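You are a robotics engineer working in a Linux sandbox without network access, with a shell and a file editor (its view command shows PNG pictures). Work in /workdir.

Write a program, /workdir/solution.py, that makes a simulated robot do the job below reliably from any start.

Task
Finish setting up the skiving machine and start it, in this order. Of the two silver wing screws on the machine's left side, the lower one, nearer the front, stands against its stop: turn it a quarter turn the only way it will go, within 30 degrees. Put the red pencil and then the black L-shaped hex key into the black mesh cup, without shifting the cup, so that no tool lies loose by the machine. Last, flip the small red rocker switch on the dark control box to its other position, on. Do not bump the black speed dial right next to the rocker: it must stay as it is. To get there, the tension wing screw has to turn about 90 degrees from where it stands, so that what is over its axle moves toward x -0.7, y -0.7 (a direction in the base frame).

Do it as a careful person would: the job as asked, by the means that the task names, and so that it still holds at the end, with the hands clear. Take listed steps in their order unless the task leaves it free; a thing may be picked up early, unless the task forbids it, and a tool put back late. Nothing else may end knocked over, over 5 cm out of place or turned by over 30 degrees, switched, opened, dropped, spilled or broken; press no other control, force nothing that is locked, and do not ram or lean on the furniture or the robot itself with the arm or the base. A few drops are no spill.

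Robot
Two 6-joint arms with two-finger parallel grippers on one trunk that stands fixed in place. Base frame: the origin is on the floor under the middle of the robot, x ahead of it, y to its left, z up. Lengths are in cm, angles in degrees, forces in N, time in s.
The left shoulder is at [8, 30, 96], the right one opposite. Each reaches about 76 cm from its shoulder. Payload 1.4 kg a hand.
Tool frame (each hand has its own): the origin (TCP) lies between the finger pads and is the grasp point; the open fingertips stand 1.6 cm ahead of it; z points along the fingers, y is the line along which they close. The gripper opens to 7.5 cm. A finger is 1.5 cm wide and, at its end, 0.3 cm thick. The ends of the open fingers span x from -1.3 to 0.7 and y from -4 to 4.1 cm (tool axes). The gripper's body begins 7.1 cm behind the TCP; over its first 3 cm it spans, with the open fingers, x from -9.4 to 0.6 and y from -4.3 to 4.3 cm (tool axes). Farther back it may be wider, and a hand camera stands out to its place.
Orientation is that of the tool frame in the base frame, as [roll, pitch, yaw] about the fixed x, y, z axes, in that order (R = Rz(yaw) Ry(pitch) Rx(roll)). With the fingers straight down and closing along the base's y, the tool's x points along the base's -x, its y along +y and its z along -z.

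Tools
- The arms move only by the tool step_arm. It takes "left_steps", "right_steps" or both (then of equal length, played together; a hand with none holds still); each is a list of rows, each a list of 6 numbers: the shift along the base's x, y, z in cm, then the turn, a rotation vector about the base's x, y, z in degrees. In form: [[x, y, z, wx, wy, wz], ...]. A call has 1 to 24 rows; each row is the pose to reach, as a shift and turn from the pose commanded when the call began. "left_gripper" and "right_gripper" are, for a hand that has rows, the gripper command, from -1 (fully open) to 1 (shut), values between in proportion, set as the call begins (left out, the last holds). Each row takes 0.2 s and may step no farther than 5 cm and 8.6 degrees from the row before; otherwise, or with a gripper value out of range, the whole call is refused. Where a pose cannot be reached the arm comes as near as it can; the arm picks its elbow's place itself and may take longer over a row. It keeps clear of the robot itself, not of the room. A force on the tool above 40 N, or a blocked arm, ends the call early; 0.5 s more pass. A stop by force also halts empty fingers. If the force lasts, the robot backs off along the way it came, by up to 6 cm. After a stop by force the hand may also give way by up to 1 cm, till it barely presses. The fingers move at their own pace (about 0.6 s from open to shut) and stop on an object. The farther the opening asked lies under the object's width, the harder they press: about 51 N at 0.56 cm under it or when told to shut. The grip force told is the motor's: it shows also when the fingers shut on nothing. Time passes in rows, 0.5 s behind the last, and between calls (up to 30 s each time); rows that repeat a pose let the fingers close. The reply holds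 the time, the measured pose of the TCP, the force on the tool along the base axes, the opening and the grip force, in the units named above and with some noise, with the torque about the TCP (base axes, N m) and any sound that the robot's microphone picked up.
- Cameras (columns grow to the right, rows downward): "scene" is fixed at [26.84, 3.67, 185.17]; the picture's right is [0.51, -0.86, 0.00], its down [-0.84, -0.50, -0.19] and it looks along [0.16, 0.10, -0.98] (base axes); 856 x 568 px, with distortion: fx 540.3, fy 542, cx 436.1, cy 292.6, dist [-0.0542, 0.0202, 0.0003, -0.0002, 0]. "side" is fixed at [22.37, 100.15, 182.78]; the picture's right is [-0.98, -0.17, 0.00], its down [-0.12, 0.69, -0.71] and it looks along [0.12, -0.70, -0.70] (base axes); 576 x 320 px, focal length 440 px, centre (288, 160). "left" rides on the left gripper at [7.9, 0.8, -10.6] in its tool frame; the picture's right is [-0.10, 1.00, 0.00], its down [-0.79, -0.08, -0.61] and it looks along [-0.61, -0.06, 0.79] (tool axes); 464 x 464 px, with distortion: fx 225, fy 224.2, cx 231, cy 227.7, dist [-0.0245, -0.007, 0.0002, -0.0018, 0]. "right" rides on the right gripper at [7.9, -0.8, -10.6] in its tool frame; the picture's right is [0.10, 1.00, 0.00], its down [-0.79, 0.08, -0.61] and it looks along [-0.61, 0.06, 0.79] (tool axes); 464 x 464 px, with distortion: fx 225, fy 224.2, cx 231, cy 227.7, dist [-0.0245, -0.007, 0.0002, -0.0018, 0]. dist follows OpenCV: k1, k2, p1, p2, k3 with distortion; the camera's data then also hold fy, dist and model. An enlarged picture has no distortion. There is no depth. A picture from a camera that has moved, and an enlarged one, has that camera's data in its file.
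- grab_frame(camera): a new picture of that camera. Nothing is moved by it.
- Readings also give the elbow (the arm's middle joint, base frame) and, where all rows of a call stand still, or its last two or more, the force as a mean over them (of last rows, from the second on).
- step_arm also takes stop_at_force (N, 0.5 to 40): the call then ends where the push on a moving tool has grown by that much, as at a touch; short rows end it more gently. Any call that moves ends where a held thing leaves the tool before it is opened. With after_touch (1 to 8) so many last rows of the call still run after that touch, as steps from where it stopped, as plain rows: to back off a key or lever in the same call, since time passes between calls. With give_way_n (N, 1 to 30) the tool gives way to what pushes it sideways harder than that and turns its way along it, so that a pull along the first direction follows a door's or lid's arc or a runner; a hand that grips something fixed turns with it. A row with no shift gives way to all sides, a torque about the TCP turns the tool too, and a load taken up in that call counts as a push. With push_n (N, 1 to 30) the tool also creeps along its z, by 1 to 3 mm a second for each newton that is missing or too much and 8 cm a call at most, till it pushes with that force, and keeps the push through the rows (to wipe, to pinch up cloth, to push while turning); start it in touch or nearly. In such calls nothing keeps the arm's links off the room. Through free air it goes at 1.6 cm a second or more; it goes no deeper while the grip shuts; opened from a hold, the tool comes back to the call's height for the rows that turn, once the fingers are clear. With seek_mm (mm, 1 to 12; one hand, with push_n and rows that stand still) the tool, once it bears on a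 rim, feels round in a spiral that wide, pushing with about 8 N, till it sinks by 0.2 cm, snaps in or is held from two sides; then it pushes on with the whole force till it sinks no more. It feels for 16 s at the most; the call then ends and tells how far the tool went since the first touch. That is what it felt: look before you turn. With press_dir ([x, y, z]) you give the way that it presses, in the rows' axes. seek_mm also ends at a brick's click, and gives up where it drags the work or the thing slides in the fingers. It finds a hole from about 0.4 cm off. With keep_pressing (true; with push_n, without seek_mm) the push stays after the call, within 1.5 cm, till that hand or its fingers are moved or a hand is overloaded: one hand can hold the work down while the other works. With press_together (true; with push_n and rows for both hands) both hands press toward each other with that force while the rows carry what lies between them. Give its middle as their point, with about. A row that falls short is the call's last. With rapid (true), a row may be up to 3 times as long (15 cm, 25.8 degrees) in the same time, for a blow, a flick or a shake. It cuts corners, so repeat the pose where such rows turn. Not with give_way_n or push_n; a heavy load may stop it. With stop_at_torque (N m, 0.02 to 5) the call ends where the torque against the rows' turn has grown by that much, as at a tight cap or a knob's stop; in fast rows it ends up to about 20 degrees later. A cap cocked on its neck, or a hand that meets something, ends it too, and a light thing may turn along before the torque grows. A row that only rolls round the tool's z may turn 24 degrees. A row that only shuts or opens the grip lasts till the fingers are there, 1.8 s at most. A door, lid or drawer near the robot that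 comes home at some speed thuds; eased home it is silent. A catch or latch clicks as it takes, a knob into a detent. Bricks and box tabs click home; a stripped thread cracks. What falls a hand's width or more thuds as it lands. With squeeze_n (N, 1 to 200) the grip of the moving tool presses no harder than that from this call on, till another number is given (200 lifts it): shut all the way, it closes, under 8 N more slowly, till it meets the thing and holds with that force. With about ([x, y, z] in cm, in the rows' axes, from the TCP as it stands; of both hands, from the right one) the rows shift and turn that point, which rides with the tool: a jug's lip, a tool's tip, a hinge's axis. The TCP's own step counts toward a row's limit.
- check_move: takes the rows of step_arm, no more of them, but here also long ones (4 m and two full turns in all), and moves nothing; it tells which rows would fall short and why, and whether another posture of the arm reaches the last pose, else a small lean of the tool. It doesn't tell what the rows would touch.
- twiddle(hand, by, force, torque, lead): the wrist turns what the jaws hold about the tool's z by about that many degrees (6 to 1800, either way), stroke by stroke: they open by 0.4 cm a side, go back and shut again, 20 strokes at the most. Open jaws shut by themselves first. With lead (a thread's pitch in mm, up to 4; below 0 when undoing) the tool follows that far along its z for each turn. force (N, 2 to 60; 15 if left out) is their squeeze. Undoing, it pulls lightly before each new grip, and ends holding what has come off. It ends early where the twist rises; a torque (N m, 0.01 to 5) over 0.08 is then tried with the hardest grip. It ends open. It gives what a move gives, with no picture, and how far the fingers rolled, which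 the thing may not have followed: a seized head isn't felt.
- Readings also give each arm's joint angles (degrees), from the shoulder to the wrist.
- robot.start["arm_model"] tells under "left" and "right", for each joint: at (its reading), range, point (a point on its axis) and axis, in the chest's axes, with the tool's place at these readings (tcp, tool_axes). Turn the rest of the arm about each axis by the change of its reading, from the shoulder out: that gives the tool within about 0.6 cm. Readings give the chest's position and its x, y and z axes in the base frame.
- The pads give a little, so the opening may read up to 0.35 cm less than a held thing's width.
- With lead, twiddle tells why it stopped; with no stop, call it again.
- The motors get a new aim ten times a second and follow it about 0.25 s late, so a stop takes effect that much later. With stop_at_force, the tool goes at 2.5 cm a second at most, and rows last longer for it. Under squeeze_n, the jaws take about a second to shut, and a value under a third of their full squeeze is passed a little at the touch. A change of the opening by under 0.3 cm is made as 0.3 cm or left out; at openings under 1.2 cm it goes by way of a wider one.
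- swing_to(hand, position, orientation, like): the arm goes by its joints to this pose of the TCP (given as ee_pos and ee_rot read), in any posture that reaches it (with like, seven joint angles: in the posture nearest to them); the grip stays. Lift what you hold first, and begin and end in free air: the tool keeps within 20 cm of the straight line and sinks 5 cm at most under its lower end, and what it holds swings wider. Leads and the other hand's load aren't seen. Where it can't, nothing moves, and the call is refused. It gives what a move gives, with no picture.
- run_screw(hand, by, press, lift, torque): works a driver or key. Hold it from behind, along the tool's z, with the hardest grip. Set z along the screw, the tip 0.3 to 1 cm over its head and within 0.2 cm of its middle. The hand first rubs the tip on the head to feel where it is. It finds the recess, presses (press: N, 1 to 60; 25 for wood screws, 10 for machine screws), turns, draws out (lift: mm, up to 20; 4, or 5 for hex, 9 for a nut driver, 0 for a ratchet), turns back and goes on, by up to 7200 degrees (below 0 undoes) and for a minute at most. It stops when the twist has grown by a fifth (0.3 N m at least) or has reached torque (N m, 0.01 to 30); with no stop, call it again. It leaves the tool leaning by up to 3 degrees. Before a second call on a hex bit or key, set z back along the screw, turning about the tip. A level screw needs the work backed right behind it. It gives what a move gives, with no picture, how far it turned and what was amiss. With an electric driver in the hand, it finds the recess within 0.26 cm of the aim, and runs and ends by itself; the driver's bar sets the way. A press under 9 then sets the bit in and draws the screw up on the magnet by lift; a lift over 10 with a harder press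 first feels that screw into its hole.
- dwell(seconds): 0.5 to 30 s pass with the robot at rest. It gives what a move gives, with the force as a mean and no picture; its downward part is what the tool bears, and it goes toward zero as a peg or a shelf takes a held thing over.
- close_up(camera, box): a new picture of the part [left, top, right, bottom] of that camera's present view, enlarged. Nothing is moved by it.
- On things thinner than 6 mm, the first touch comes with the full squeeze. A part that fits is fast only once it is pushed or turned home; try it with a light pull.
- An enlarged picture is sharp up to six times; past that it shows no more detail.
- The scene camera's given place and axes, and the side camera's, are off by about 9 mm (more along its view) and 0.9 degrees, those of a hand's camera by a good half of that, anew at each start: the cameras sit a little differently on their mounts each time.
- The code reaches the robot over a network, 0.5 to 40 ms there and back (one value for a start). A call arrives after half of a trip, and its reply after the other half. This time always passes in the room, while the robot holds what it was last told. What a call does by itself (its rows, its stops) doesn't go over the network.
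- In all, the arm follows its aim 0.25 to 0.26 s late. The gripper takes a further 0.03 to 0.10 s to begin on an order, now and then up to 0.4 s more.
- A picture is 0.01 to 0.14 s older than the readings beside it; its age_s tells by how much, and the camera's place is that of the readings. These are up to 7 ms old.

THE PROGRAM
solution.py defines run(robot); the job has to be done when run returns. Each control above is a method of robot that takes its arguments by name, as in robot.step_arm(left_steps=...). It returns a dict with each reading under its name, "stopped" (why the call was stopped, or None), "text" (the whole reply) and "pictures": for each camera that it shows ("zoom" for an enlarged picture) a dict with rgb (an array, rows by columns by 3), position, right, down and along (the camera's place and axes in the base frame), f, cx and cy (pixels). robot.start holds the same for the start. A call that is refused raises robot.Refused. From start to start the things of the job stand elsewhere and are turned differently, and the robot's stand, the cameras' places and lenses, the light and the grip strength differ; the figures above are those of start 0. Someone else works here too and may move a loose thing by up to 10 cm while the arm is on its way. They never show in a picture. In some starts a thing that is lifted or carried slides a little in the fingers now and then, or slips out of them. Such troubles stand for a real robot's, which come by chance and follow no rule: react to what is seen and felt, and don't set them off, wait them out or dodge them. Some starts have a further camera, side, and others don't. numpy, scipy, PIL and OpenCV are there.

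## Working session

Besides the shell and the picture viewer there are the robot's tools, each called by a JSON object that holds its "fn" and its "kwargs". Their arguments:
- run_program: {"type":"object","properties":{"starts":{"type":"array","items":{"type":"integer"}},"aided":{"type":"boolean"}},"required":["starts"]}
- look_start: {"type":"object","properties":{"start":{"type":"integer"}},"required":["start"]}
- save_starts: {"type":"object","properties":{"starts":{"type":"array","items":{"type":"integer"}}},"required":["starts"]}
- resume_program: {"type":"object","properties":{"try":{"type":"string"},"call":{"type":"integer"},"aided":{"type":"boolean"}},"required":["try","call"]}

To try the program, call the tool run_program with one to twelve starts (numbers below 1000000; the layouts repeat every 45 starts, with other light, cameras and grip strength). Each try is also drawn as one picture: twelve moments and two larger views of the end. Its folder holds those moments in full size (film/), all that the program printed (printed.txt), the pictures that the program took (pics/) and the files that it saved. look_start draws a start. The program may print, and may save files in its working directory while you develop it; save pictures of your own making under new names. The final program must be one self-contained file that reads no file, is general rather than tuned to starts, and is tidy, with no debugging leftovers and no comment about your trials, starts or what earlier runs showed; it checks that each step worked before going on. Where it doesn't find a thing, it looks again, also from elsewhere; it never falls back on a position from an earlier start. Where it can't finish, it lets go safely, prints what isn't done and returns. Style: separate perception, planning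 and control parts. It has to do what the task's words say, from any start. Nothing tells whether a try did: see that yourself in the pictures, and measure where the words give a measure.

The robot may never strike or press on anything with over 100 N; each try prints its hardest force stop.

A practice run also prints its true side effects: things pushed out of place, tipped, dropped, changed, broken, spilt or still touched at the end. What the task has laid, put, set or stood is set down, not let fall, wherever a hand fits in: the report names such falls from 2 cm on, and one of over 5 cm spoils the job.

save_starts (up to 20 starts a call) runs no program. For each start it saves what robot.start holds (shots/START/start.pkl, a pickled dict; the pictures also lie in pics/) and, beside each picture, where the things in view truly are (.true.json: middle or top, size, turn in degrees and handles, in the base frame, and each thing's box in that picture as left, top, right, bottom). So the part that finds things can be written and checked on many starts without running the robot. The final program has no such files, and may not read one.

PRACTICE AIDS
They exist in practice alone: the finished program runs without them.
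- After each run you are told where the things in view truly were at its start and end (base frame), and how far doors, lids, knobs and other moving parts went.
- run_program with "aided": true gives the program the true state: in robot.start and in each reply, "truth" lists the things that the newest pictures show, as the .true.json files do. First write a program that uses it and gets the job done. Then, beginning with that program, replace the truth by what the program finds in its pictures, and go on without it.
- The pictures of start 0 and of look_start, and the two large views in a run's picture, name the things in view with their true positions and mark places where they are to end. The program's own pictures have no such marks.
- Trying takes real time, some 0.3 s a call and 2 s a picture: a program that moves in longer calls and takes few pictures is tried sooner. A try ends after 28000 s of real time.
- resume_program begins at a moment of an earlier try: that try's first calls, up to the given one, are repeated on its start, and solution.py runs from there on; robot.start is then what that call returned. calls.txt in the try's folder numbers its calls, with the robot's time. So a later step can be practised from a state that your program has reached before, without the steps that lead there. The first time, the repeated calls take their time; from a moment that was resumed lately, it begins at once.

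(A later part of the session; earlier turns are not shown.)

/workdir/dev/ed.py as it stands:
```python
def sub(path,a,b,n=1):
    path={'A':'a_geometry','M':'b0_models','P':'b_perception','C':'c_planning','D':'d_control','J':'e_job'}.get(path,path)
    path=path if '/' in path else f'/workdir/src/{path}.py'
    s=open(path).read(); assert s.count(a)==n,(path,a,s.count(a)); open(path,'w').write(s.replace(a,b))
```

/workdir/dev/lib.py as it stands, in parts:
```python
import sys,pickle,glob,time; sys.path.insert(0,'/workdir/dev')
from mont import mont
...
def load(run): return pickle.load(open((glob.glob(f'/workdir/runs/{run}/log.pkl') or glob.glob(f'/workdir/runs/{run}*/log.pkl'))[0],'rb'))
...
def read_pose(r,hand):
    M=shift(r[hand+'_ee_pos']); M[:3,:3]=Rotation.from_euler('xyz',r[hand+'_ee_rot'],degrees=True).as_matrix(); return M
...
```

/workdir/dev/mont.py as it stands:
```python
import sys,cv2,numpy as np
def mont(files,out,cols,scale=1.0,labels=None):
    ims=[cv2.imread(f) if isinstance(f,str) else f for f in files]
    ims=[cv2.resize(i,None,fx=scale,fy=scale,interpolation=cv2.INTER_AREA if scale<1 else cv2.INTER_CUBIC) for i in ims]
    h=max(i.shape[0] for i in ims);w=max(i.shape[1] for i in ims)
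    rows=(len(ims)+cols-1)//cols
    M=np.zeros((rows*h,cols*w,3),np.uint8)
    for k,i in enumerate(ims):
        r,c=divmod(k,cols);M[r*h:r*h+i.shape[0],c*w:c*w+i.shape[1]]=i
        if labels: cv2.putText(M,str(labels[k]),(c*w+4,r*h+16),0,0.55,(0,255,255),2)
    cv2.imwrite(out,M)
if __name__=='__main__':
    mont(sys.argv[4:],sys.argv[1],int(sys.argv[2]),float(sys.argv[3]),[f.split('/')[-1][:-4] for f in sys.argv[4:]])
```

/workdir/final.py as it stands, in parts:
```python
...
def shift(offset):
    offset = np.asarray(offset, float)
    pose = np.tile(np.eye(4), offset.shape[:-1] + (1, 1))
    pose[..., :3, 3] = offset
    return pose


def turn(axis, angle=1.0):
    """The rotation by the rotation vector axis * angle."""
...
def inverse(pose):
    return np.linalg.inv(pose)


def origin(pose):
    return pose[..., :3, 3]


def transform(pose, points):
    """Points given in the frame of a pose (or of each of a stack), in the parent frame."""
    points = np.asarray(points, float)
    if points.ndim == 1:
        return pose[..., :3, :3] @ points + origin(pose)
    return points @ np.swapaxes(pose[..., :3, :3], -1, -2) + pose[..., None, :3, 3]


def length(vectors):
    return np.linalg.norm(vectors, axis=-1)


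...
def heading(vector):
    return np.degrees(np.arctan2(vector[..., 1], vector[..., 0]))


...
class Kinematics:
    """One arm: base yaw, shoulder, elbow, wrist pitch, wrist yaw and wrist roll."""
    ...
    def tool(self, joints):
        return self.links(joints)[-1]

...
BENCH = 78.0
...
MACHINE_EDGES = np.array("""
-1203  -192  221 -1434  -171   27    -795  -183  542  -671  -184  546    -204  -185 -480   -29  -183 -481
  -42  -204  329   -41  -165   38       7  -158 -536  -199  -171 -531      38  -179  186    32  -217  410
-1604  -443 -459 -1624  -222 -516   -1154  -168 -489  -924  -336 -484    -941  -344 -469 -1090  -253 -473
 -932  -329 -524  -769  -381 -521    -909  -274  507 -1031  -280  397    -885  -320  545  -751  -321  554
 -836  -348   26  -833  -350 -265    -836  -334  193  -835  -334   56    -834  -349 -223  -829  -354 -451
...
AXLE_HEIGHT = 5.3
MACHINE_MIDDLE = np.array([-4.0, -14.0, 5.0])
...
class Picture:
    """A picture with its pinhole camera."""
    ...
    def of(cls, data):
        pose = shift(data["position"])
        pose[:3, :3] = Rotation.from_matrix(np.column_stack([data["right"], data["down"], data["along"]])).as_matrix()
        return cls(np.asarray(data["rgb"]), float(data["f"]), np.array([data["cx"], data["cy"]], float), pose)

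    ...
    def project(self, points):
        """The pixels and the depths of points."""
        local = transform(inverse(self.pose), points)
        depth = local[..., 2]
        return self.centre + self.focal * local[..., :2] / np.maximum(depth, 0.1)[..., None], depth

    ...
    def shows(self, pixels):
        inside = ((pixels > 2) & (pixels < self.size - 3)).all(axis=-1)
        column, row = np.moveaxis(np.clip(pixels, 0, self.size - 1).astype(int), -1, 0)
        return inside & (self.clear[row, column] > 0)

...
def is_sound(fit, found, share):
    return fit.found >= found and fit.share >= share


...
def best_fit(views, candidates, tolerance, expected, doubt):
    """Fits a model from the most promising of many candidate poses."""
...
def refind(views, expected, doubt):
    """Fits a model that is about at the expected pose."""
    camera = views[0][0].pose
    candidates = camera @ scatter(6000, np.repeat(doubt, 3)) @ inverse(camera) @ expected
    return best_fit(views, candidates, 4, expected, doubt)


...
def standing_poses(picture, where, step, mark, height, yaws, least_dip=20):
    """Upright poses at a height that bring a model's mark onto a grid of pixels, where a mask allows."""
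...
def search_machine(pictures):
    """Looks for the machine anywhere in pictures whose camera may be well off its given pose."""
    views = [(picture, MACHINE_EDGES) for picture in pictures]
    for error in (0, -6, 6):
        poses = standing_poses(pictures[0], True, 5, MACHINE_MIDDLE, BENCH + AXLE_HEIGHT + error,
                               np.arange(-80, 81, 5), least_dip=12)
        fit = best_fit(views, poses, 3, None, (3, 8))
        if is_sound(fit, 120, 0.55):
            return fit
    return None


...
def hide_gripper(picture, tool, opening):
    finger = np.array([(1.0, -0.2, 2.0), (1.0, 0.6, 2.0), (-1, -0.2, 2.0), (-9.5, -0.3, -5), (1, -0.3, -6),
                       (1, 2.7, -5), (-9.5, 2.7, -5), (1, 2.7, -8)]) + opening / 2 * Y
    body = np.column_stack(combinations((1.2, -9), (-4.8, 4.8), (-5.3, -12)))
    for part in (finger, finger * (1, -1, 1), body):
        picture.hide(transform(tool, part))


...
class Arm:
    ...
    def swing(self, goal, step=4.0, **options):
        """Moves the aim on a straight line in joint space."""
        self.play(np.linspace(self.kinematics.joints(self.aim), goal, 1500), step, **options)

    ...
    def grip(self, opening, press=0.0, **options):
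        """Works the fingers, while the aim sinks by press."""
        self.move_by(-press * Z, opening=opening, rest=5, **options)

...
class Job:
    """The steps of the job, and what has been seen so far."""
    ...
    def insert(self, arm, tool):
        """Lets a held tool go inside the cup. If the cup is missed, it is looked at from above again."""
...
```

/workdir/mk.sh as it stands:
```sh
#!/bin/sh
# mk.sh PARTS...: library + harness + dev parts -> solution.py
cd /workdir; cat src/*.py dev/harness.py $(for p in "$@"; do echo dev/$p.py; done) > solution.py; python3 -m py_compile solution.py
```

View /workdir/v/a.png

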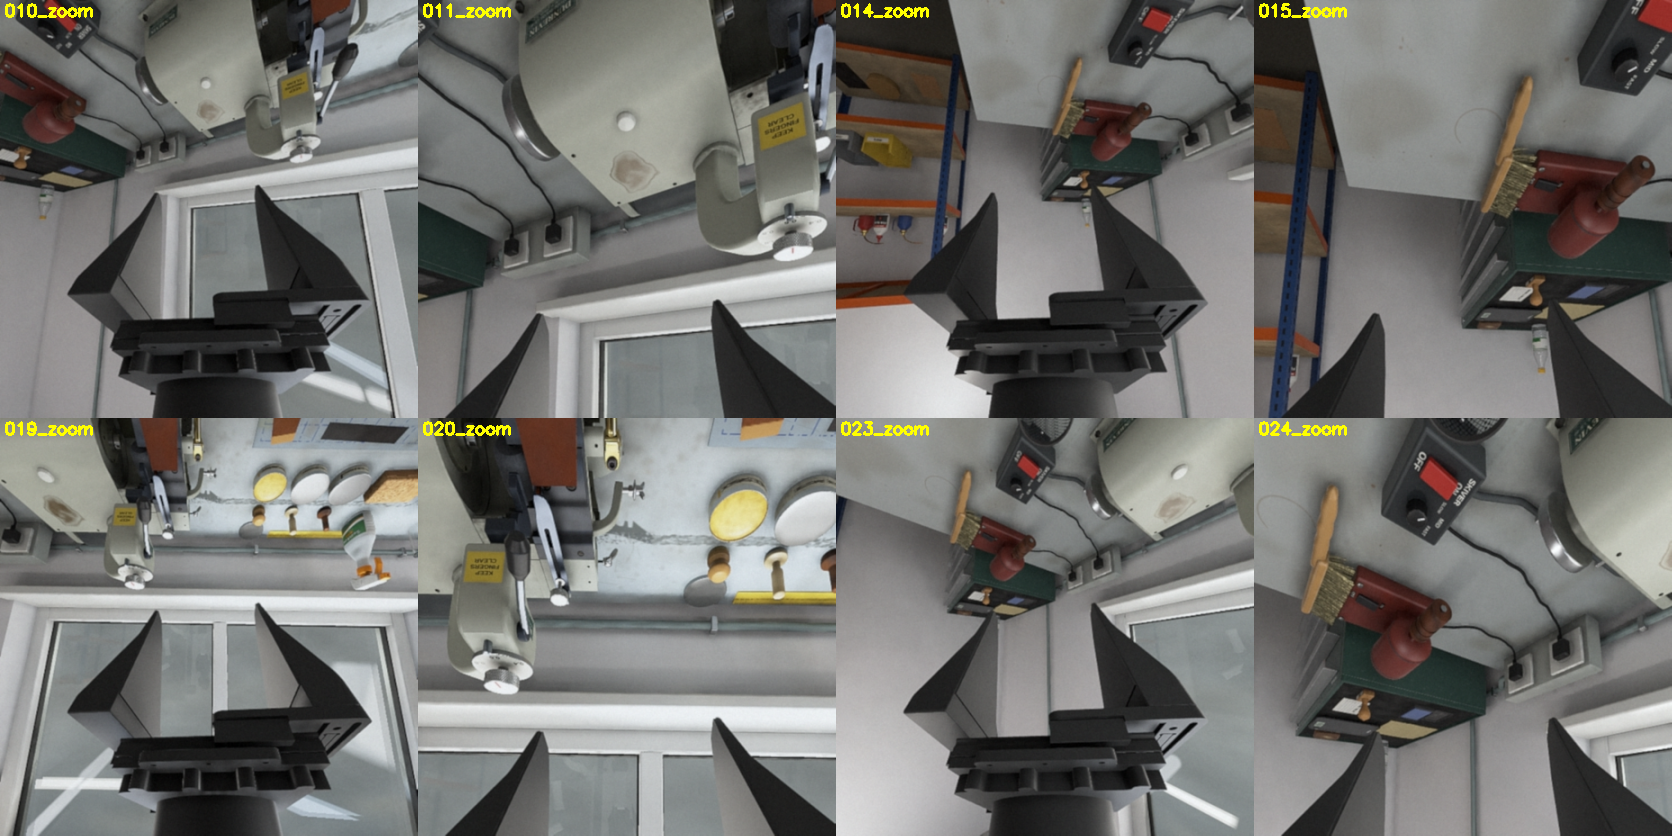

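```bash
cd /workdir && cat > dev/t61.py <<'EOF'
from lib import *
K=Kinematics('left')
for name,j in (('look',Job.LOOKOUT),('park',Job.PARKED),('a',[0,0,65,85,90,0]),('b',[0,-10,75,85,90,0]),('c',[0,10,60,85,90,0]),('d',[0,20,50,85,90,0])):
    T=K.tool(np.array(j,float)); print(name,origin(T),transform(T,K.camera))
seen={}
for d in sorted(glob.glob('/workdir/runs/0[2-4]*_start*')):
    try: L=pickle.load(open(d+'/log.pkl','rb'))
    except Exception: continue
    P=[e for e in L if 'pic' in e and 'find_machine' in e['stack']]
    if not P: continue
    M=[e['machine'] for e in L if 'pic' in e and e.get('machine') is not None]
    s=int(d.split('start')[-1])
    seen[s]=(len(P)//2, origin(M[-1]).round(0)[:2] if M else None, round(heading(M[-1][:3,0])) if M else None)
for s,v in sorted(seen.items()): print(s,*v,end=' | ')
EOF
python3 dev/t61.py; du -sh runs; df -h . | tail -1
```

```text
look [ 44.61  30.   119.55] [ 31.57  30.8  121.69]
park [ 32.82  39.76 119.72] [ 20.28  36.05 121.86]
a [ 35.87  30.   115.18] [ 23.73  30.8  120.41]
b [ 31.29  30.   114.78] [ 19.14  30.8  120.01]
c [ 39.72  30.   112.38] [ 28.08  30.8  118.64]
d [ 44.16  30.   111.18] [ 32.52  30.8  117.45]
0 1 [58. 52.] 47 | 1 2 [76. 15.] 1 | 2 1 [58. 49.] 44 | 3 2 [77. 15.] 0 | 4 2 [76. 12.] -2 | 5 1 [57. 57.] 45 | 6 2 [77. 13.] -2 | 7 2 [76. 16.] 1 | 8 2 [77. 11.] 1 | 9 2 [77. 15.] 0 | 10 2 [75. 16.] 1 | 11 1 [43. 64.] 45 | 13 4 [77.  9.] -1 | 14 1 [51. 64.] 45 | 15 2 [78.  8.] -1 | 16 1 [57. 50.] 45 | 17 1 [46. 69.] 47 | 18 1 [57. 50.] 45 | 19 2 [75. 12.] 1 | 20 2 [77. 14.] 0 | 21 1 [46. 61.] 45 | 22 6 [41. 72.] 47 | 23 4 [75. 10.] 0 | 24 2 [76. 16.] 1 | 25 1 [58. 50.] 46 | 26 2 [76. 15.] 1 | 27 2 [77. 15.] 0 | 28 2 [76. 13.] -2 | 29 2 [76. 14.] 0 | 30 3 [52. 63.] 44 | 31 1 [51. 64.] 45 | 32 1 [58.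 57.] 45 | 33 1 [48. 60.] 44 | 34 2 [76. 17.] 2 | 35 2 [75. 15.] 0 | 36 2 [77. 15.] 0 | 37 1 [57. 58.] 46 | 38 2 [76. 15.] 1 | 39 2 [77. 10.] 0 | 45 1 [57. 52.] 47 | 46 2 [76. 15.] 0 | 47 1 [58. 49.] 44 | 48 2 [77. 15.] 0 | 49 2 [76. 12.] -2 | 50 1 [57. 57.] 45 | 51 2 [77. 13.] -2 | 52 2 [76. 15.] 1 | 53 2 [77. 11.] 1 | 54 2 [77. 15.] 0 | 55 2 [75. 16.] 1 | 56 1 [43. 64.] 45 | 58 2 [77.  9.] -1 | 59 1 [51. 64.] 45 | 60 2 [78.  8.] -1 | 61 1 [57. 50.] 45 | 62 1 [46. 68.] 46 | 63 1 [57. 50.] 45 | 64 2 [75. 11.] 1 | 65 2 [77. 14.] 0 | 66 1 [47. 61.] 45 | 67 7 None None | 68 2 [75. 10.] 0 | 70 1 [58. 51.] 46 | 11G	runs
/dev/vda        252G   13G   70G  15% /
```

```bash
cd /workdir && cat > dev/t62.py <<'EOF'
from lib import *
K=Kinematics('left')
for run in sys.argv[1:]:
    L=load(run)
    P=[e for e in L if 'pic' in e and 'find_machine' in e['stack']] if 0 else None
EOF
sed -n 1,5p dev/t61.py >/dev/null; cat > dev/t62.py <<'EOF'
from lib import *
def lp(e):
    p=Picture.of(e['pic']); hide_gripper(p,read_pose(e['read'],'left'),7.5); return p
for run in sys.argv[1:]:
    L=load(run)
    P=[e for e in L if 'pic' in e and 'find_machine' in e['stack']]
    scr=[t for e in L for t in e['r'].get('truth') or [] if t['name']=='tension wing screw'][0]['centre']
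    yaw=45 if scr[1]>30 else 0
    M=shift(scr)@turn(Z,yaw)
    print(run,scr)
    for a,b in zip(P[::2],P[1::2]):
        pics=[lp(a),lp(b)]; views=[(p,MACHINE_EDGES) for p in pics]
        vis=[p.shows(p.project(transform(M,MACHINE_EDGES.mean(1)))[0]).mean() for p in pics]
        if vis[0]<0.3: print('   vis',np.round(vis,2)); continue
        t=refind(views,M,(2,5)); out=[]
        for error in (0,-6,6):
            poses = standing_poses(pics[0], True, 5, MACHINE_MIDDLE, BENCH + AXLE_HEIGHT + error,np.arange(-80, 81, 5), least_dip=12)
            f=best_fit(views, poses, 3, None, (3, 8)); out.append(f'{f.found}/{f.share:.2f} d{length(origin(f.pose)-origin(t.pose)):.1f}')
        print('   vis',np.round(vis,2),'true',t.found,round(t.share,2),origin(t.pose)-origin(M),out)
EOF
ls -d runs/*_start13 runs/*_start22 runs/*_start23 runs/*_start30; python3 dev/t62.py 040_start67 $(for s in 13 22 23 30; do ls -d runs/0[2-4]*_start$s | tail -1 | xargs basename; done)
```

```text
runs/009_start13
runs/009_start22
runs/011_start13
runs/011_start22
runs/012_start13
runs/014_start13
runs/014_start22
runs/018_start22
runs/019_start13
runs/024_start13
runs/027_start22
runs/030_start23
runs/031_start13
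runs/033_start22
runs/035_start30
040_start67 [43.4, 71.0, 83.3]
   vis [0.46 0.34] true 282 0.85 [-0.13  3.48  4.1 ] ['101/0.29 d6.2', '50/0.18 d81.4', '41/0.16 d70.5']
   vis [0. 0.]
   vis [0.57 0.5 ] true 238 0.67 [-2.27  4.21  2.96] ['88/0.25 d2.5', '61/0.19 d13.3', '96/0.27 d4.5']
   vis [0.05 0.03]
   vis [0. 0.]
   vis [0.57 0.51] true 272 0.72 [-1.22  4.12  3.68] ['103/0.27 d6.9', '48/0.16 d39.2', '55/0.20 d57.6']
   vis [0.02 0.  ]
031_start13 [75.9, 9.5, 83.3]
   vis [0.15 0.  ]
   vis [1. 1.] true 266 0.73 [-0.9   1.93 -3.81] ['176/0.48 d1.6', '265/0.73 d0.1', '39/0.21 d58.1']
   vis [0. 0.]
   vis [0.96 0.76] true 217 0.7 [ 0.16  0.88 -2.87] ['217/0.70 d0.0', '146/0.48 d0.9', '54/0.17 d26.3']
033_start22 [43.4, 71.0, 83.3]
   vis [0.46 0.34] true 295 0.85 [0.51 3.16 3.09] ['287/0.83 d0.0', '47/0.17 d82.5', '46/0.18 d70.4']
   vis [0. 0.]
   vis [0.57 0.49] true 246 0.69 [-1.46  4.28  2.37] ['143/0.41 d0.7', '69/0.21 d11.4', '98/0.27 d5.5']
   vis [0.05 0.04]
   vis [0. 0.]
   vis [0.56 0.51] true 269 0.73 [-0.39  3.88  2.94] ['269/0.73 d0.0', '60/0.20 d39.1', '84/0.19 d6.2']
030_start23 [75.9, 9.5, 83.3]
   vis [0.14 0.  ]
   vis [1. 1.] true 247 0.72 [ 0.49 -2.5   1.84] ['245/0.71 d0.0', '58/0.19 d10.4', '121/0.34 d5.9']
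   vis [0. 0.]
   vis [0.96 0.76] true 207 0.7 [ 2.56 -1.48  4.2 ] ['76/0.28 d6.9', '35/0.18 d100.2', '207/0.70 d0.1']
035_start30 [50.5, 63.9, 83.3]
   vis [0.71 0.64] true 311 0.79 [-0.11  1.68  0.17] ['258/0.66 d0.0', '46/0.18 d69.6', '61/0.20 d65.2']
   vis [0.03 0.  ]
   vis [0.57 0.3 ] true 158 0.72 [-1.84  0.64 -1.4 ] ['158/0.72 d0.0', '59/0.18 d59.6', '56/0.17 d27.4']
```

```bash
cd /workdir && cat > dev/t63.py <<'EOF'
from lib import *
K=Kinematics('left')
L=load('040_start67'); e=[e for e in L if 'pic' in e and 'find_machine' in e['stack']][0]
p0=Picture.of(e['pic']); T0=read_pose(e['read'],'left'); hide_gripper(p0,T0,7.5); mount=inverse(T0)@p0.pose
e2=[e for e in L if 'pic' in e and 'find_machine' in e['stack']][1]
p1=Picture.of(e2['pic']); hide_gripper(p1,T0,7.5); mount1=inverse(T0)@p1.pose
Ms=[(43.4,71,45),(43.4,63.9,45),(46.9,60.4,45),(50.5,63.9,45),(57.5,49.8,45),(57.5,57,45),(75.9,9.5,0),(75.9,14.5,0)]
for rest in ([12,46,78],[0,62,78],[0,68,78],[-10,72,80],[-10,78,80],[5,60,80]):
    for yaw in (-35,-25,-15,25,35):
        T=K.tool(np.array([yaw,*rest,90,0.])); p0.pose=T@mount; p1.pose=T@mount1
        print(rest,yaw,origin(T).round(0),*[np.array([p.shows(p.project(transform(shift((x,y,83.3))@turn(Z,w),MACHINE_EDGES.mean(1)))[0]).mean() for x,y,w in Ms]).round(1) for p in (p0,p1)])
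EOF
python3 dev/t63.py
```

```text
[12, 46, 78] -35 [ 38.  52. 120.] [0.6 0.5 0.5 0.7 0.6 0.7 0.  0. ] [0.5 0.4 0.4 0.6 0.3 0.5 0.  0. ]
[12, 46, 78] -25 [ 41.  46. 120.] [0.6 0.4 0.6 0.7 0.8 0.9 0.  0. ] [0.5 0.4 0.4 0.6 0.6 0.7 0.  0. ]
[12, 46, 78] -15 [ 43.  40. 120.] [0.4 0.4 0.5 0.6 0.8 0.8 0.5 0.5] [0.2 0.3 0.4 0.6 0.6 0.8 0.  0. ]
[12, 46, 78] 25 [ 41.  14. 120.] [0.  0.  0.  0.  0.3 0.1 1.  1. ] [0.  0.  0.  0.  0.1 0.1 1.  1. ]
[12, 46, 78] 35 [ 38.   8. 120.] [0.  0.  0.  0.  0.1 0.1 1.  1. ] [0.  0.  0.  0.  0.1 0.  1.  1. ]
[0, 62, 78] -35 [ 33.  49. 118.] [0.9 0.9 0.9 1.  0.9 1.  0.  0. ] [0.9 0.7 0.7 0.8 0.5 0.8 0.  0. ]
[0, 62, 78] -25 [ 36.  44. 118.] [0.9 0.8 0.9 1.  1.  1.  0.1 0.4] [0.9 0.7 0.8 1.  0.8 0.9 0.  0. ]
[0, 62, 78] -15 [ 38.  39. 118.] [0.8 0.7 0.8 0.9 1.  1.  0.6 0.8] [0.5 0.7 0.8 0.9 1.  1.  0.  0. ]
[0, 62, 78] 25 [ 36.  16. 118.] [0.  0.1 0.1 0.1 0.4 0.2 1.  1. ] [0.  0.1 0.1 0.1 0.2 0.1 1.  1. ]
[0, 62, 78] 35 [ 33.  11. 118.] [0.  0.  0.1 0.1 0.2 0.1 1.  0.9] [0.  0.  0.  0.  0.1 0.  1.  0.9]
[0, 68, 78] -35 [ 32.  49. 115.] [1.  1.  1.  0.9 0.9 1.  0.  0. ] [0.9 0.8 0.8 0.8 0.6 0.8 0.  0. ]
[0, 68, 78] -25 [ 35.  44. 115.] [1.  1.  1.  1.  1.  0.9 0.2 0.5] [1.  1.  0.9 1.  0.8 0.9 0.  0. ]
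[0, 68, 78] -15 [ 37.  38. 115.] [1.  0.9 1.  1.  1.  1.  0.7 0.8] [0.7 0.9 1.  1.  1.  1.  0.  0.1]
[0, 68, 78] 25 [ 35.  16. 115.] [0.1 0.1 0.2 0.2 0.6 0.3 1.  1. ] [0.  0.1 0.1 0.1 0.2 0.1 1.  1. ]
[0, 68, 78] 35 [ 32.  11. 115.] [0.  0.1 0.1 0.1 0.2 0.1 1.  0.8] [0.  0.  0.  0.  0.1 0.  0.9 0.8]
[-10, 72, 80] -35 [ 29.  46. 117.] [1. 1. 1. 1. 1. 1. 0. 0.] [1.  0.9 0.8 0.9 0.7 0.8 0.  0. ]
[-10, 72, 80] -25 [ 31.  42. 117.] [1.  1.  1.  1.  1.  1.  0.4 0.6] [1.  1.  1.  1.  0.9 1.  0.  0. ]
[-10, 72, 80] -15 [ 33.  37. 117.] [1.  0.9 1.  1.  1.  1.  0.8 0.9] [0.9 0.9 1.  1.  1.  1.  0.  0.3]
[-10, 72, 80] 25 [ 31.  18. 117.] [0.1 0.1 0.2 0.2 0.8 0.4 1.  1. ] [0.  0.1 0.1 0.1 0.2 0.2 1.  1. ]
[-10, 72, 80] 35 [ 29.  14. 117.] [0.  0.1 0.1 0.1 0.3 0.2 1.  0.9] [0.  0.  0.  0.  0.1 0.1 1.  0.9]
[-10, 78, 80] -35 [ 28.  45. 114.] [1.  1.  0.9 0.9 1.  0.9 0.  0. ] [1.  0.9 0.8 0.8 0.7 0.8 0.  0. ]
[-10, 78, 80] -25 [ 30.  41. 114.] [1.  1.  1.  1.  0.9 0.9 0.5 0.6] [1.  1.  1.  1.  0.8 0.9 0.  0. ]
[-10, 78, 80] -15 [ 32.  37. 114.] [1.  0.9 1.  1.  1.  1.  0.8 0.9] [0.9 0.9 1.  1.  1.  1.  0.1 0.5]
[-10, 78, 80] 25 [ 30.  19. 114.] [0.1 0.2 0.2 0.2 1.  0.6 1.  1. ] [0.  0.1 0.1 0.1 0.3 0.2 1.  1. ]
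[-10, 78, 80] 35 [ 28.  15. 114.] [0.1 0.1 0.1 0.1 0.3 0.2 0.9 0.8] [0.  0.  0.  0.  0.1 0.1 0.9 0.8]
[5, 60, 80] -35 [ 34.  50. 116.] [1.  0.9 1.  0.9 0.9 1.  0.  0. ] [0.9 0.8 0.8 0.8 0.5 0.8 0.  0. ]
[5, 60, 80] -25 [ 37.  44. 116.] [1.  0.9 1.  1.  1.  1.  0.1 0.4] [0.9 0.9 0.9 1.  0.8 0.9 0.  0. ]
[5, 60, 80] -15 [ 39.  39. 116.] [0.9 0.9 0.9 1.  1.  1.  0.6 0.8] [0.5 0.8 0.9 1.  1.  1.  0.  0.1]
[5, 60, 80] 25 [ 37.  16. 116.] [0.1 0.1 0.1 0.1 0.5 0.3 1.  1. ] [0.  0.1 0.1 0.1 0.2 0.1 1.  1. ]
[5, 60, 80] 35 [ 34.  10. 116.] [0.  0.1 0.1 0.1 0.2 0.1 1.  0.8] [0.  0.  0.  0.  0.1 0.  1.  0.8]
```

```bash
cd /workdir && python3 - <<'EOF'
import sys; sys.path.insert(0,'/workdir/dev')
from ed import sub
sub('P','''    for error in (0, -6, 6):
        poses = standing_poses(pictures[0], True, 5, MACHINE_MIDDLE, BENCH + AXLE_HEIGHT + error,
                               np.arange(-80, 81, 5), least_dip=12)
        fit = best_fit(views, poses, 3, None, (3, 8))
        if is_sound(fit, 120, 0.55):
            return fit
    return None
''','''    for error in (0, 4, -4):
        poses = standing_poses(pictures[0], True, 5, MACHINE_MIDDLE, BENCH + AXLE_HEIGHT + error,
                               np.arange(-80, 81, 5), least_dip=12)
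        fit = best_fit(views, poses, 3, None, (3, 8))
        for _ in range(2):
            fit = max(fit, refind(views, fit.pose, (3, 5)), key=lambda fit: fit.found * fit.share)
        if is_sound(fit, 120, 0.55):
            return fit
    return None
''')
EOF
cat > dev/t64.py <<'EOF'
from lib import *
def lp(e):
    p=Picture.of(e['pic']); hide_gripper(p,read_pose(e['read'],'left'),7.5); return p
for run in sys.argv[1:]:
    L=load(run)
    P=[e for e in L if 'pic' in e and 'find_machine' in e['stack']]
    scr=[t for e in L for t in e['r'].get('truth') or [] if t['name']=='tension wing screw'][0]['centre']
    M=shift(scr)@turn(Z,45 if scr[1]>30 else 0); out=[]
    for a,b in zip(P[::2],P[1::2]):
        pics=[lp(a),lp(b)]
        vis=pics[0].shows(pics[0].project(transform(M,MACHINE_EDGES.mean(1)))[0]).mean()
        t=time.time(); f=search_machine(pics)
        out.append(f"{vis:.1f}:"+(f'{f.found}/{f.share:.2f} d{length(origin(f.pose)-origin(M)):.0f}' if f else '-')+f' {time.time()-t:.0f}s')
    print(run,out,flush=True)
EOF
python3 dev/t64.py 040_start67 031_start13 033_start22 > /tmp/a.txt & python3 dev/t64.py 030_start23 035_start30 040_start58 040_start56 040_start68 040_start64 > /tmp/b.txt; wait; cat /tmp/a.txt /tmp/b.txt
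```

```text
040_start67 ['0.5:282/0.85 d5 4s', '0.0:- 13s', '0.6:239/0.68 d6 4s', '0.1:- 14s', '0.0:- 13s', '0.6:277/0.73 d6 4s', '0.0:- 12s']
031_start13 ['0.1:- 15s', '1.0:267/0.74 d4 4s', '0.0:- 12s', '1.0:218/0.70 d3 4s']
033_start22 ['0.5:295/0.85 d4 4s', '0.0:- 13s', '0.6:245/0.69 d5 4s', '0.1:- 12s', '0.0:- 13s', '0.6:269/0.73 d5 4s']
030_start23 ['0.1:- 13s', '1.0:248/0.72 d3 5s', '0.0:- 14s', '1.0:207/0.70 d5 5s']
035_start30 ['0.7:311/0.79 d2 5s', '0.0:- 13s', '0.6:160/0.73 d2 4s']
040_start58 ['0.1:- 13s', '1.0:267/0.73 d4 4s']
040_start56 ['0.4:235/0.74 d1 4s']
040_start68 ['0.1:- 12s', '1.0:249/0.72 d3 4s']
040_start64 ['0.1:- 13s', '1.0:249/0.72 d5 4s']
```

```bash
cd /workdir && sed -n 1,22p runs/040_start60/trace.txt | cut -c1-330; echo; sed -n 1,26p runs/040_start58/trace.txt | cut -c1-250
```

```text
25  look_at_wings = 6 ((6 1.07 0.72)) T[75.9, 9.5, 83.3] -180.0
25  > ratchet 90
25   plan_stroke <[78.1  9.5 83.5] -0> = (-28 15 21) 
31   plan_stroke <[77.9  9.3 83.2] 0> = (-28 15 23) 
34   plan_stroke <[78.   9.2 83.4] 0> = (-28 15 22) 
39   STOP stopped in row 8 (left hand): the held thing left the tool; the commanded pose is now the measured one <[76.3 10.  84.1] -121> aim-[0. 0. 0.] w0.39 F[-22.7   4.6   4. ]
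40   STOP left hand out of reach, approached as far as the arm can: row 1 (row 1: the arm is stretched; short by 0.0 cm and 4.0 degrees) <[76.  10.1 84.3] -121> aim-[ 0.2 -0.1 -0.2] w4.58 F[-2.6 -0.1 -0.3]
40   !! ratchet left hand out of reach, approached as far as the arm can: row 1 (row 1: the arm is stretched; short by 0.0 cm and 4.0 degrees)
47  look_at_wings = 52 ((52 1.33 0.72)) T[75.9, 9.5, 83.3] -134.8
47  > ratchet 44.00
47   plan_stroke <[78.1  9.3 83.6] -0> = (-28 15 21) 
53   plan_stroke <[78.   9.2 83.5] -0> = (-28 15 21) 
56   plan_stroke <[78.1  9.2 83.6] -0> = (-28 15 20) 
111  look_at_wings = 88 ((88 1.29 0.77)) T[75.9, 9.5, 83.3] -97.2
129  spot R control box = <[ 53.8 -38.4  78. ] -0> (50/0.60) T[53.2, -37.3, 83.1] 9.0
131  spot R control box = <[ 53.5 -38.8  78. ] -1> (48/0.59) T[53.2, -37.3, 83.1] 9.0
134  spot R cup = <[ 44.4 -19.1  77.8] 0> (58/0.72) T[43.6, -18.4, 82.9] -90.0 0 
136  spot R cup = <[ 44.3 -19.2  78.1] 0> (77/0.86) T[43.6, -18.4, 82.9] -90.0 0 
136  > put_away pencil
139   spot R pencil = <[37.1 -4.4 78.4] -113> (0.94 0.99) T[35.7, -4.6, 78.4] -113.0 0 [78.0, 78.8]
141   spot R pencil = <[37.4 -4.5 78.4] -113> (0.99) T[35.7, -4.6, 78.4] -113.0 0 [78.0, 78.8]
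143   spot R cup = <[ 44.4 -19.3  78.2] 0> (78/0.86) T[43.6, -18.4, 82.9] -90.0 0 

29  look_at_wings = 4 ((4 0.96 0.78) (4 1.12 0.64)) T[75.9, 9.5, 83.3] -180.0
29  > ratchet 90
29   plan_stroke <[77.7  9.5 83.7] -0> = (-28 15 22) 
35   plan_stroke <[77.9  9.5 83.7] 1> = (-28 15 22) 
38   plan_stroke <[77.7  9.4 83.6] 0> = (-28 15 22) 
45   !! ratchet the fingers are not on the collar
51  look_at_wings = 14 ((14 1.29 0.50)) T[75.9, 9.5, 83.3] -170.9
51  > ratchet 80.00
51   plan_stroke <[77.7  9.4 83.5] -0> = (-28 15 22) 
57   plan_stroke <[77.7  9.4 83.6] 0> = (-28 15 22) 
60   plan_stroke <[77.7  9.4 83.5] 0> = (-28 15 23) 
120  look_at_wings = 108 ((108 1.24 0.57)) T[75.9, 9.5, 83.3] -77.2
120  > ratchet -14.00
120   plan_stroke <[77.6  9.4 83.5] -0> = (-28 15 22) 
126   plan_stroke <[77.6  9.4 83.5] 0> = (-28 15 23) 
129   plan_stroke <[77.7  9.4 83.5] 0> = (-28 15 23) 
149  look_at_wings = 102 ((102 1.29 0.84)) T[75.9, 9.5, 83.3] -84.0
167  spot R control box = <[ 54.  -38.3  77.9] -0> (52/0.63) T[53.2, -37.3, 83.1] 9.0
169  spot R control box = <[ 53.9 -38.5  77.8] -1> (54/0.65) T[53.2, -37.3, 83.1] 9.0
172  spot R cup = <[ 49.4 -11.6  77.9] 0> (59/0.57) T[48.6, -10.9, 82.9] 47.0 0 
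176  spot R cup = <[51.6 -3.  77.9] 0> (22/0.23 70/0.62) T[50.7, -2.3, 82.9] 46.0 0 
178  spot R cup = <[51.5 -3.1 78.2] 0> (77/0.85) T[50.7, -2.3, 82.9] 46.0 0 
178  > put_away pencil
181   spot R pencil = <[34.3 19.2 78.4] -52> (0.89 0.99) T[33.0, 19.1, 78.4] 129.0 0 [78.0, 78.8]
184   spot L pencil = <[34.6 18.2 78.4] -51> (0.99) T[33.0, 19.1, 78.4] 129.0 0 [78.0, 78.8]
187   spot R cup = <[51.5 -3.1 78.2] 0> (78/0.86) T[50.7, -2.3, 82.9] 46.0 0 
```

```bash
cd /workdir && python3 - <<'EOF'
import sys; sys.path.insert(0,'/workdir/dev')
from ed import sub
sub('J','''        finally:
            arm.grip(self.SCREW_OPENING)
            self.back_off''','''        finally:
            with suppress(Setback):
                arm.grip(self.SCREW_OPENING)
            self.back_off''')
sub('J','''    LOOKOUT = np.array([0.0, 12, 46, 78, 90, 0])
''','''    LOOKOUTS = [np.array([yaw, *bends, 90, 0.0]) for bends in ((-10, 72, 80), (12, 46, 78)) for yaw in (-22, 25, -45, 2, 50)]
''')
sub('J','''        for yaw in (-20, 30, -50, 5, 55, -35, 18):
            arm.swing(np.array([yaw, *self.LOOKOUT[1:]]))
''','''        for joints in self.LOOKOUTS:
            arm.swing(joints)
''')
EOF
grep -n LOOKOUT src/*.py dev/*.py | head; ./mk.sh none && echo ok
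```

```text
src/e_job.py:27:    LOOKOUTS = [np.array([yaw, *bends, 90, 0.0]) for bends in ((-10, 72, 80), (12, 46, 78)) for yaw in (-22, 25, -45, 2, 50)]
src/e_job.py:131:        for joints in self.LOOKOUTS:
dev/t61.py:3:for name,j in (('look',Job.LOOKOUT),('park',Job.PARKED),('a',[0,0,65,85,90,0]),('b',[0,-10,75,85,90,0]),('c',[0,10,60,85,90,0]),('d',[0,20,50,85,90,0])):
ok
```

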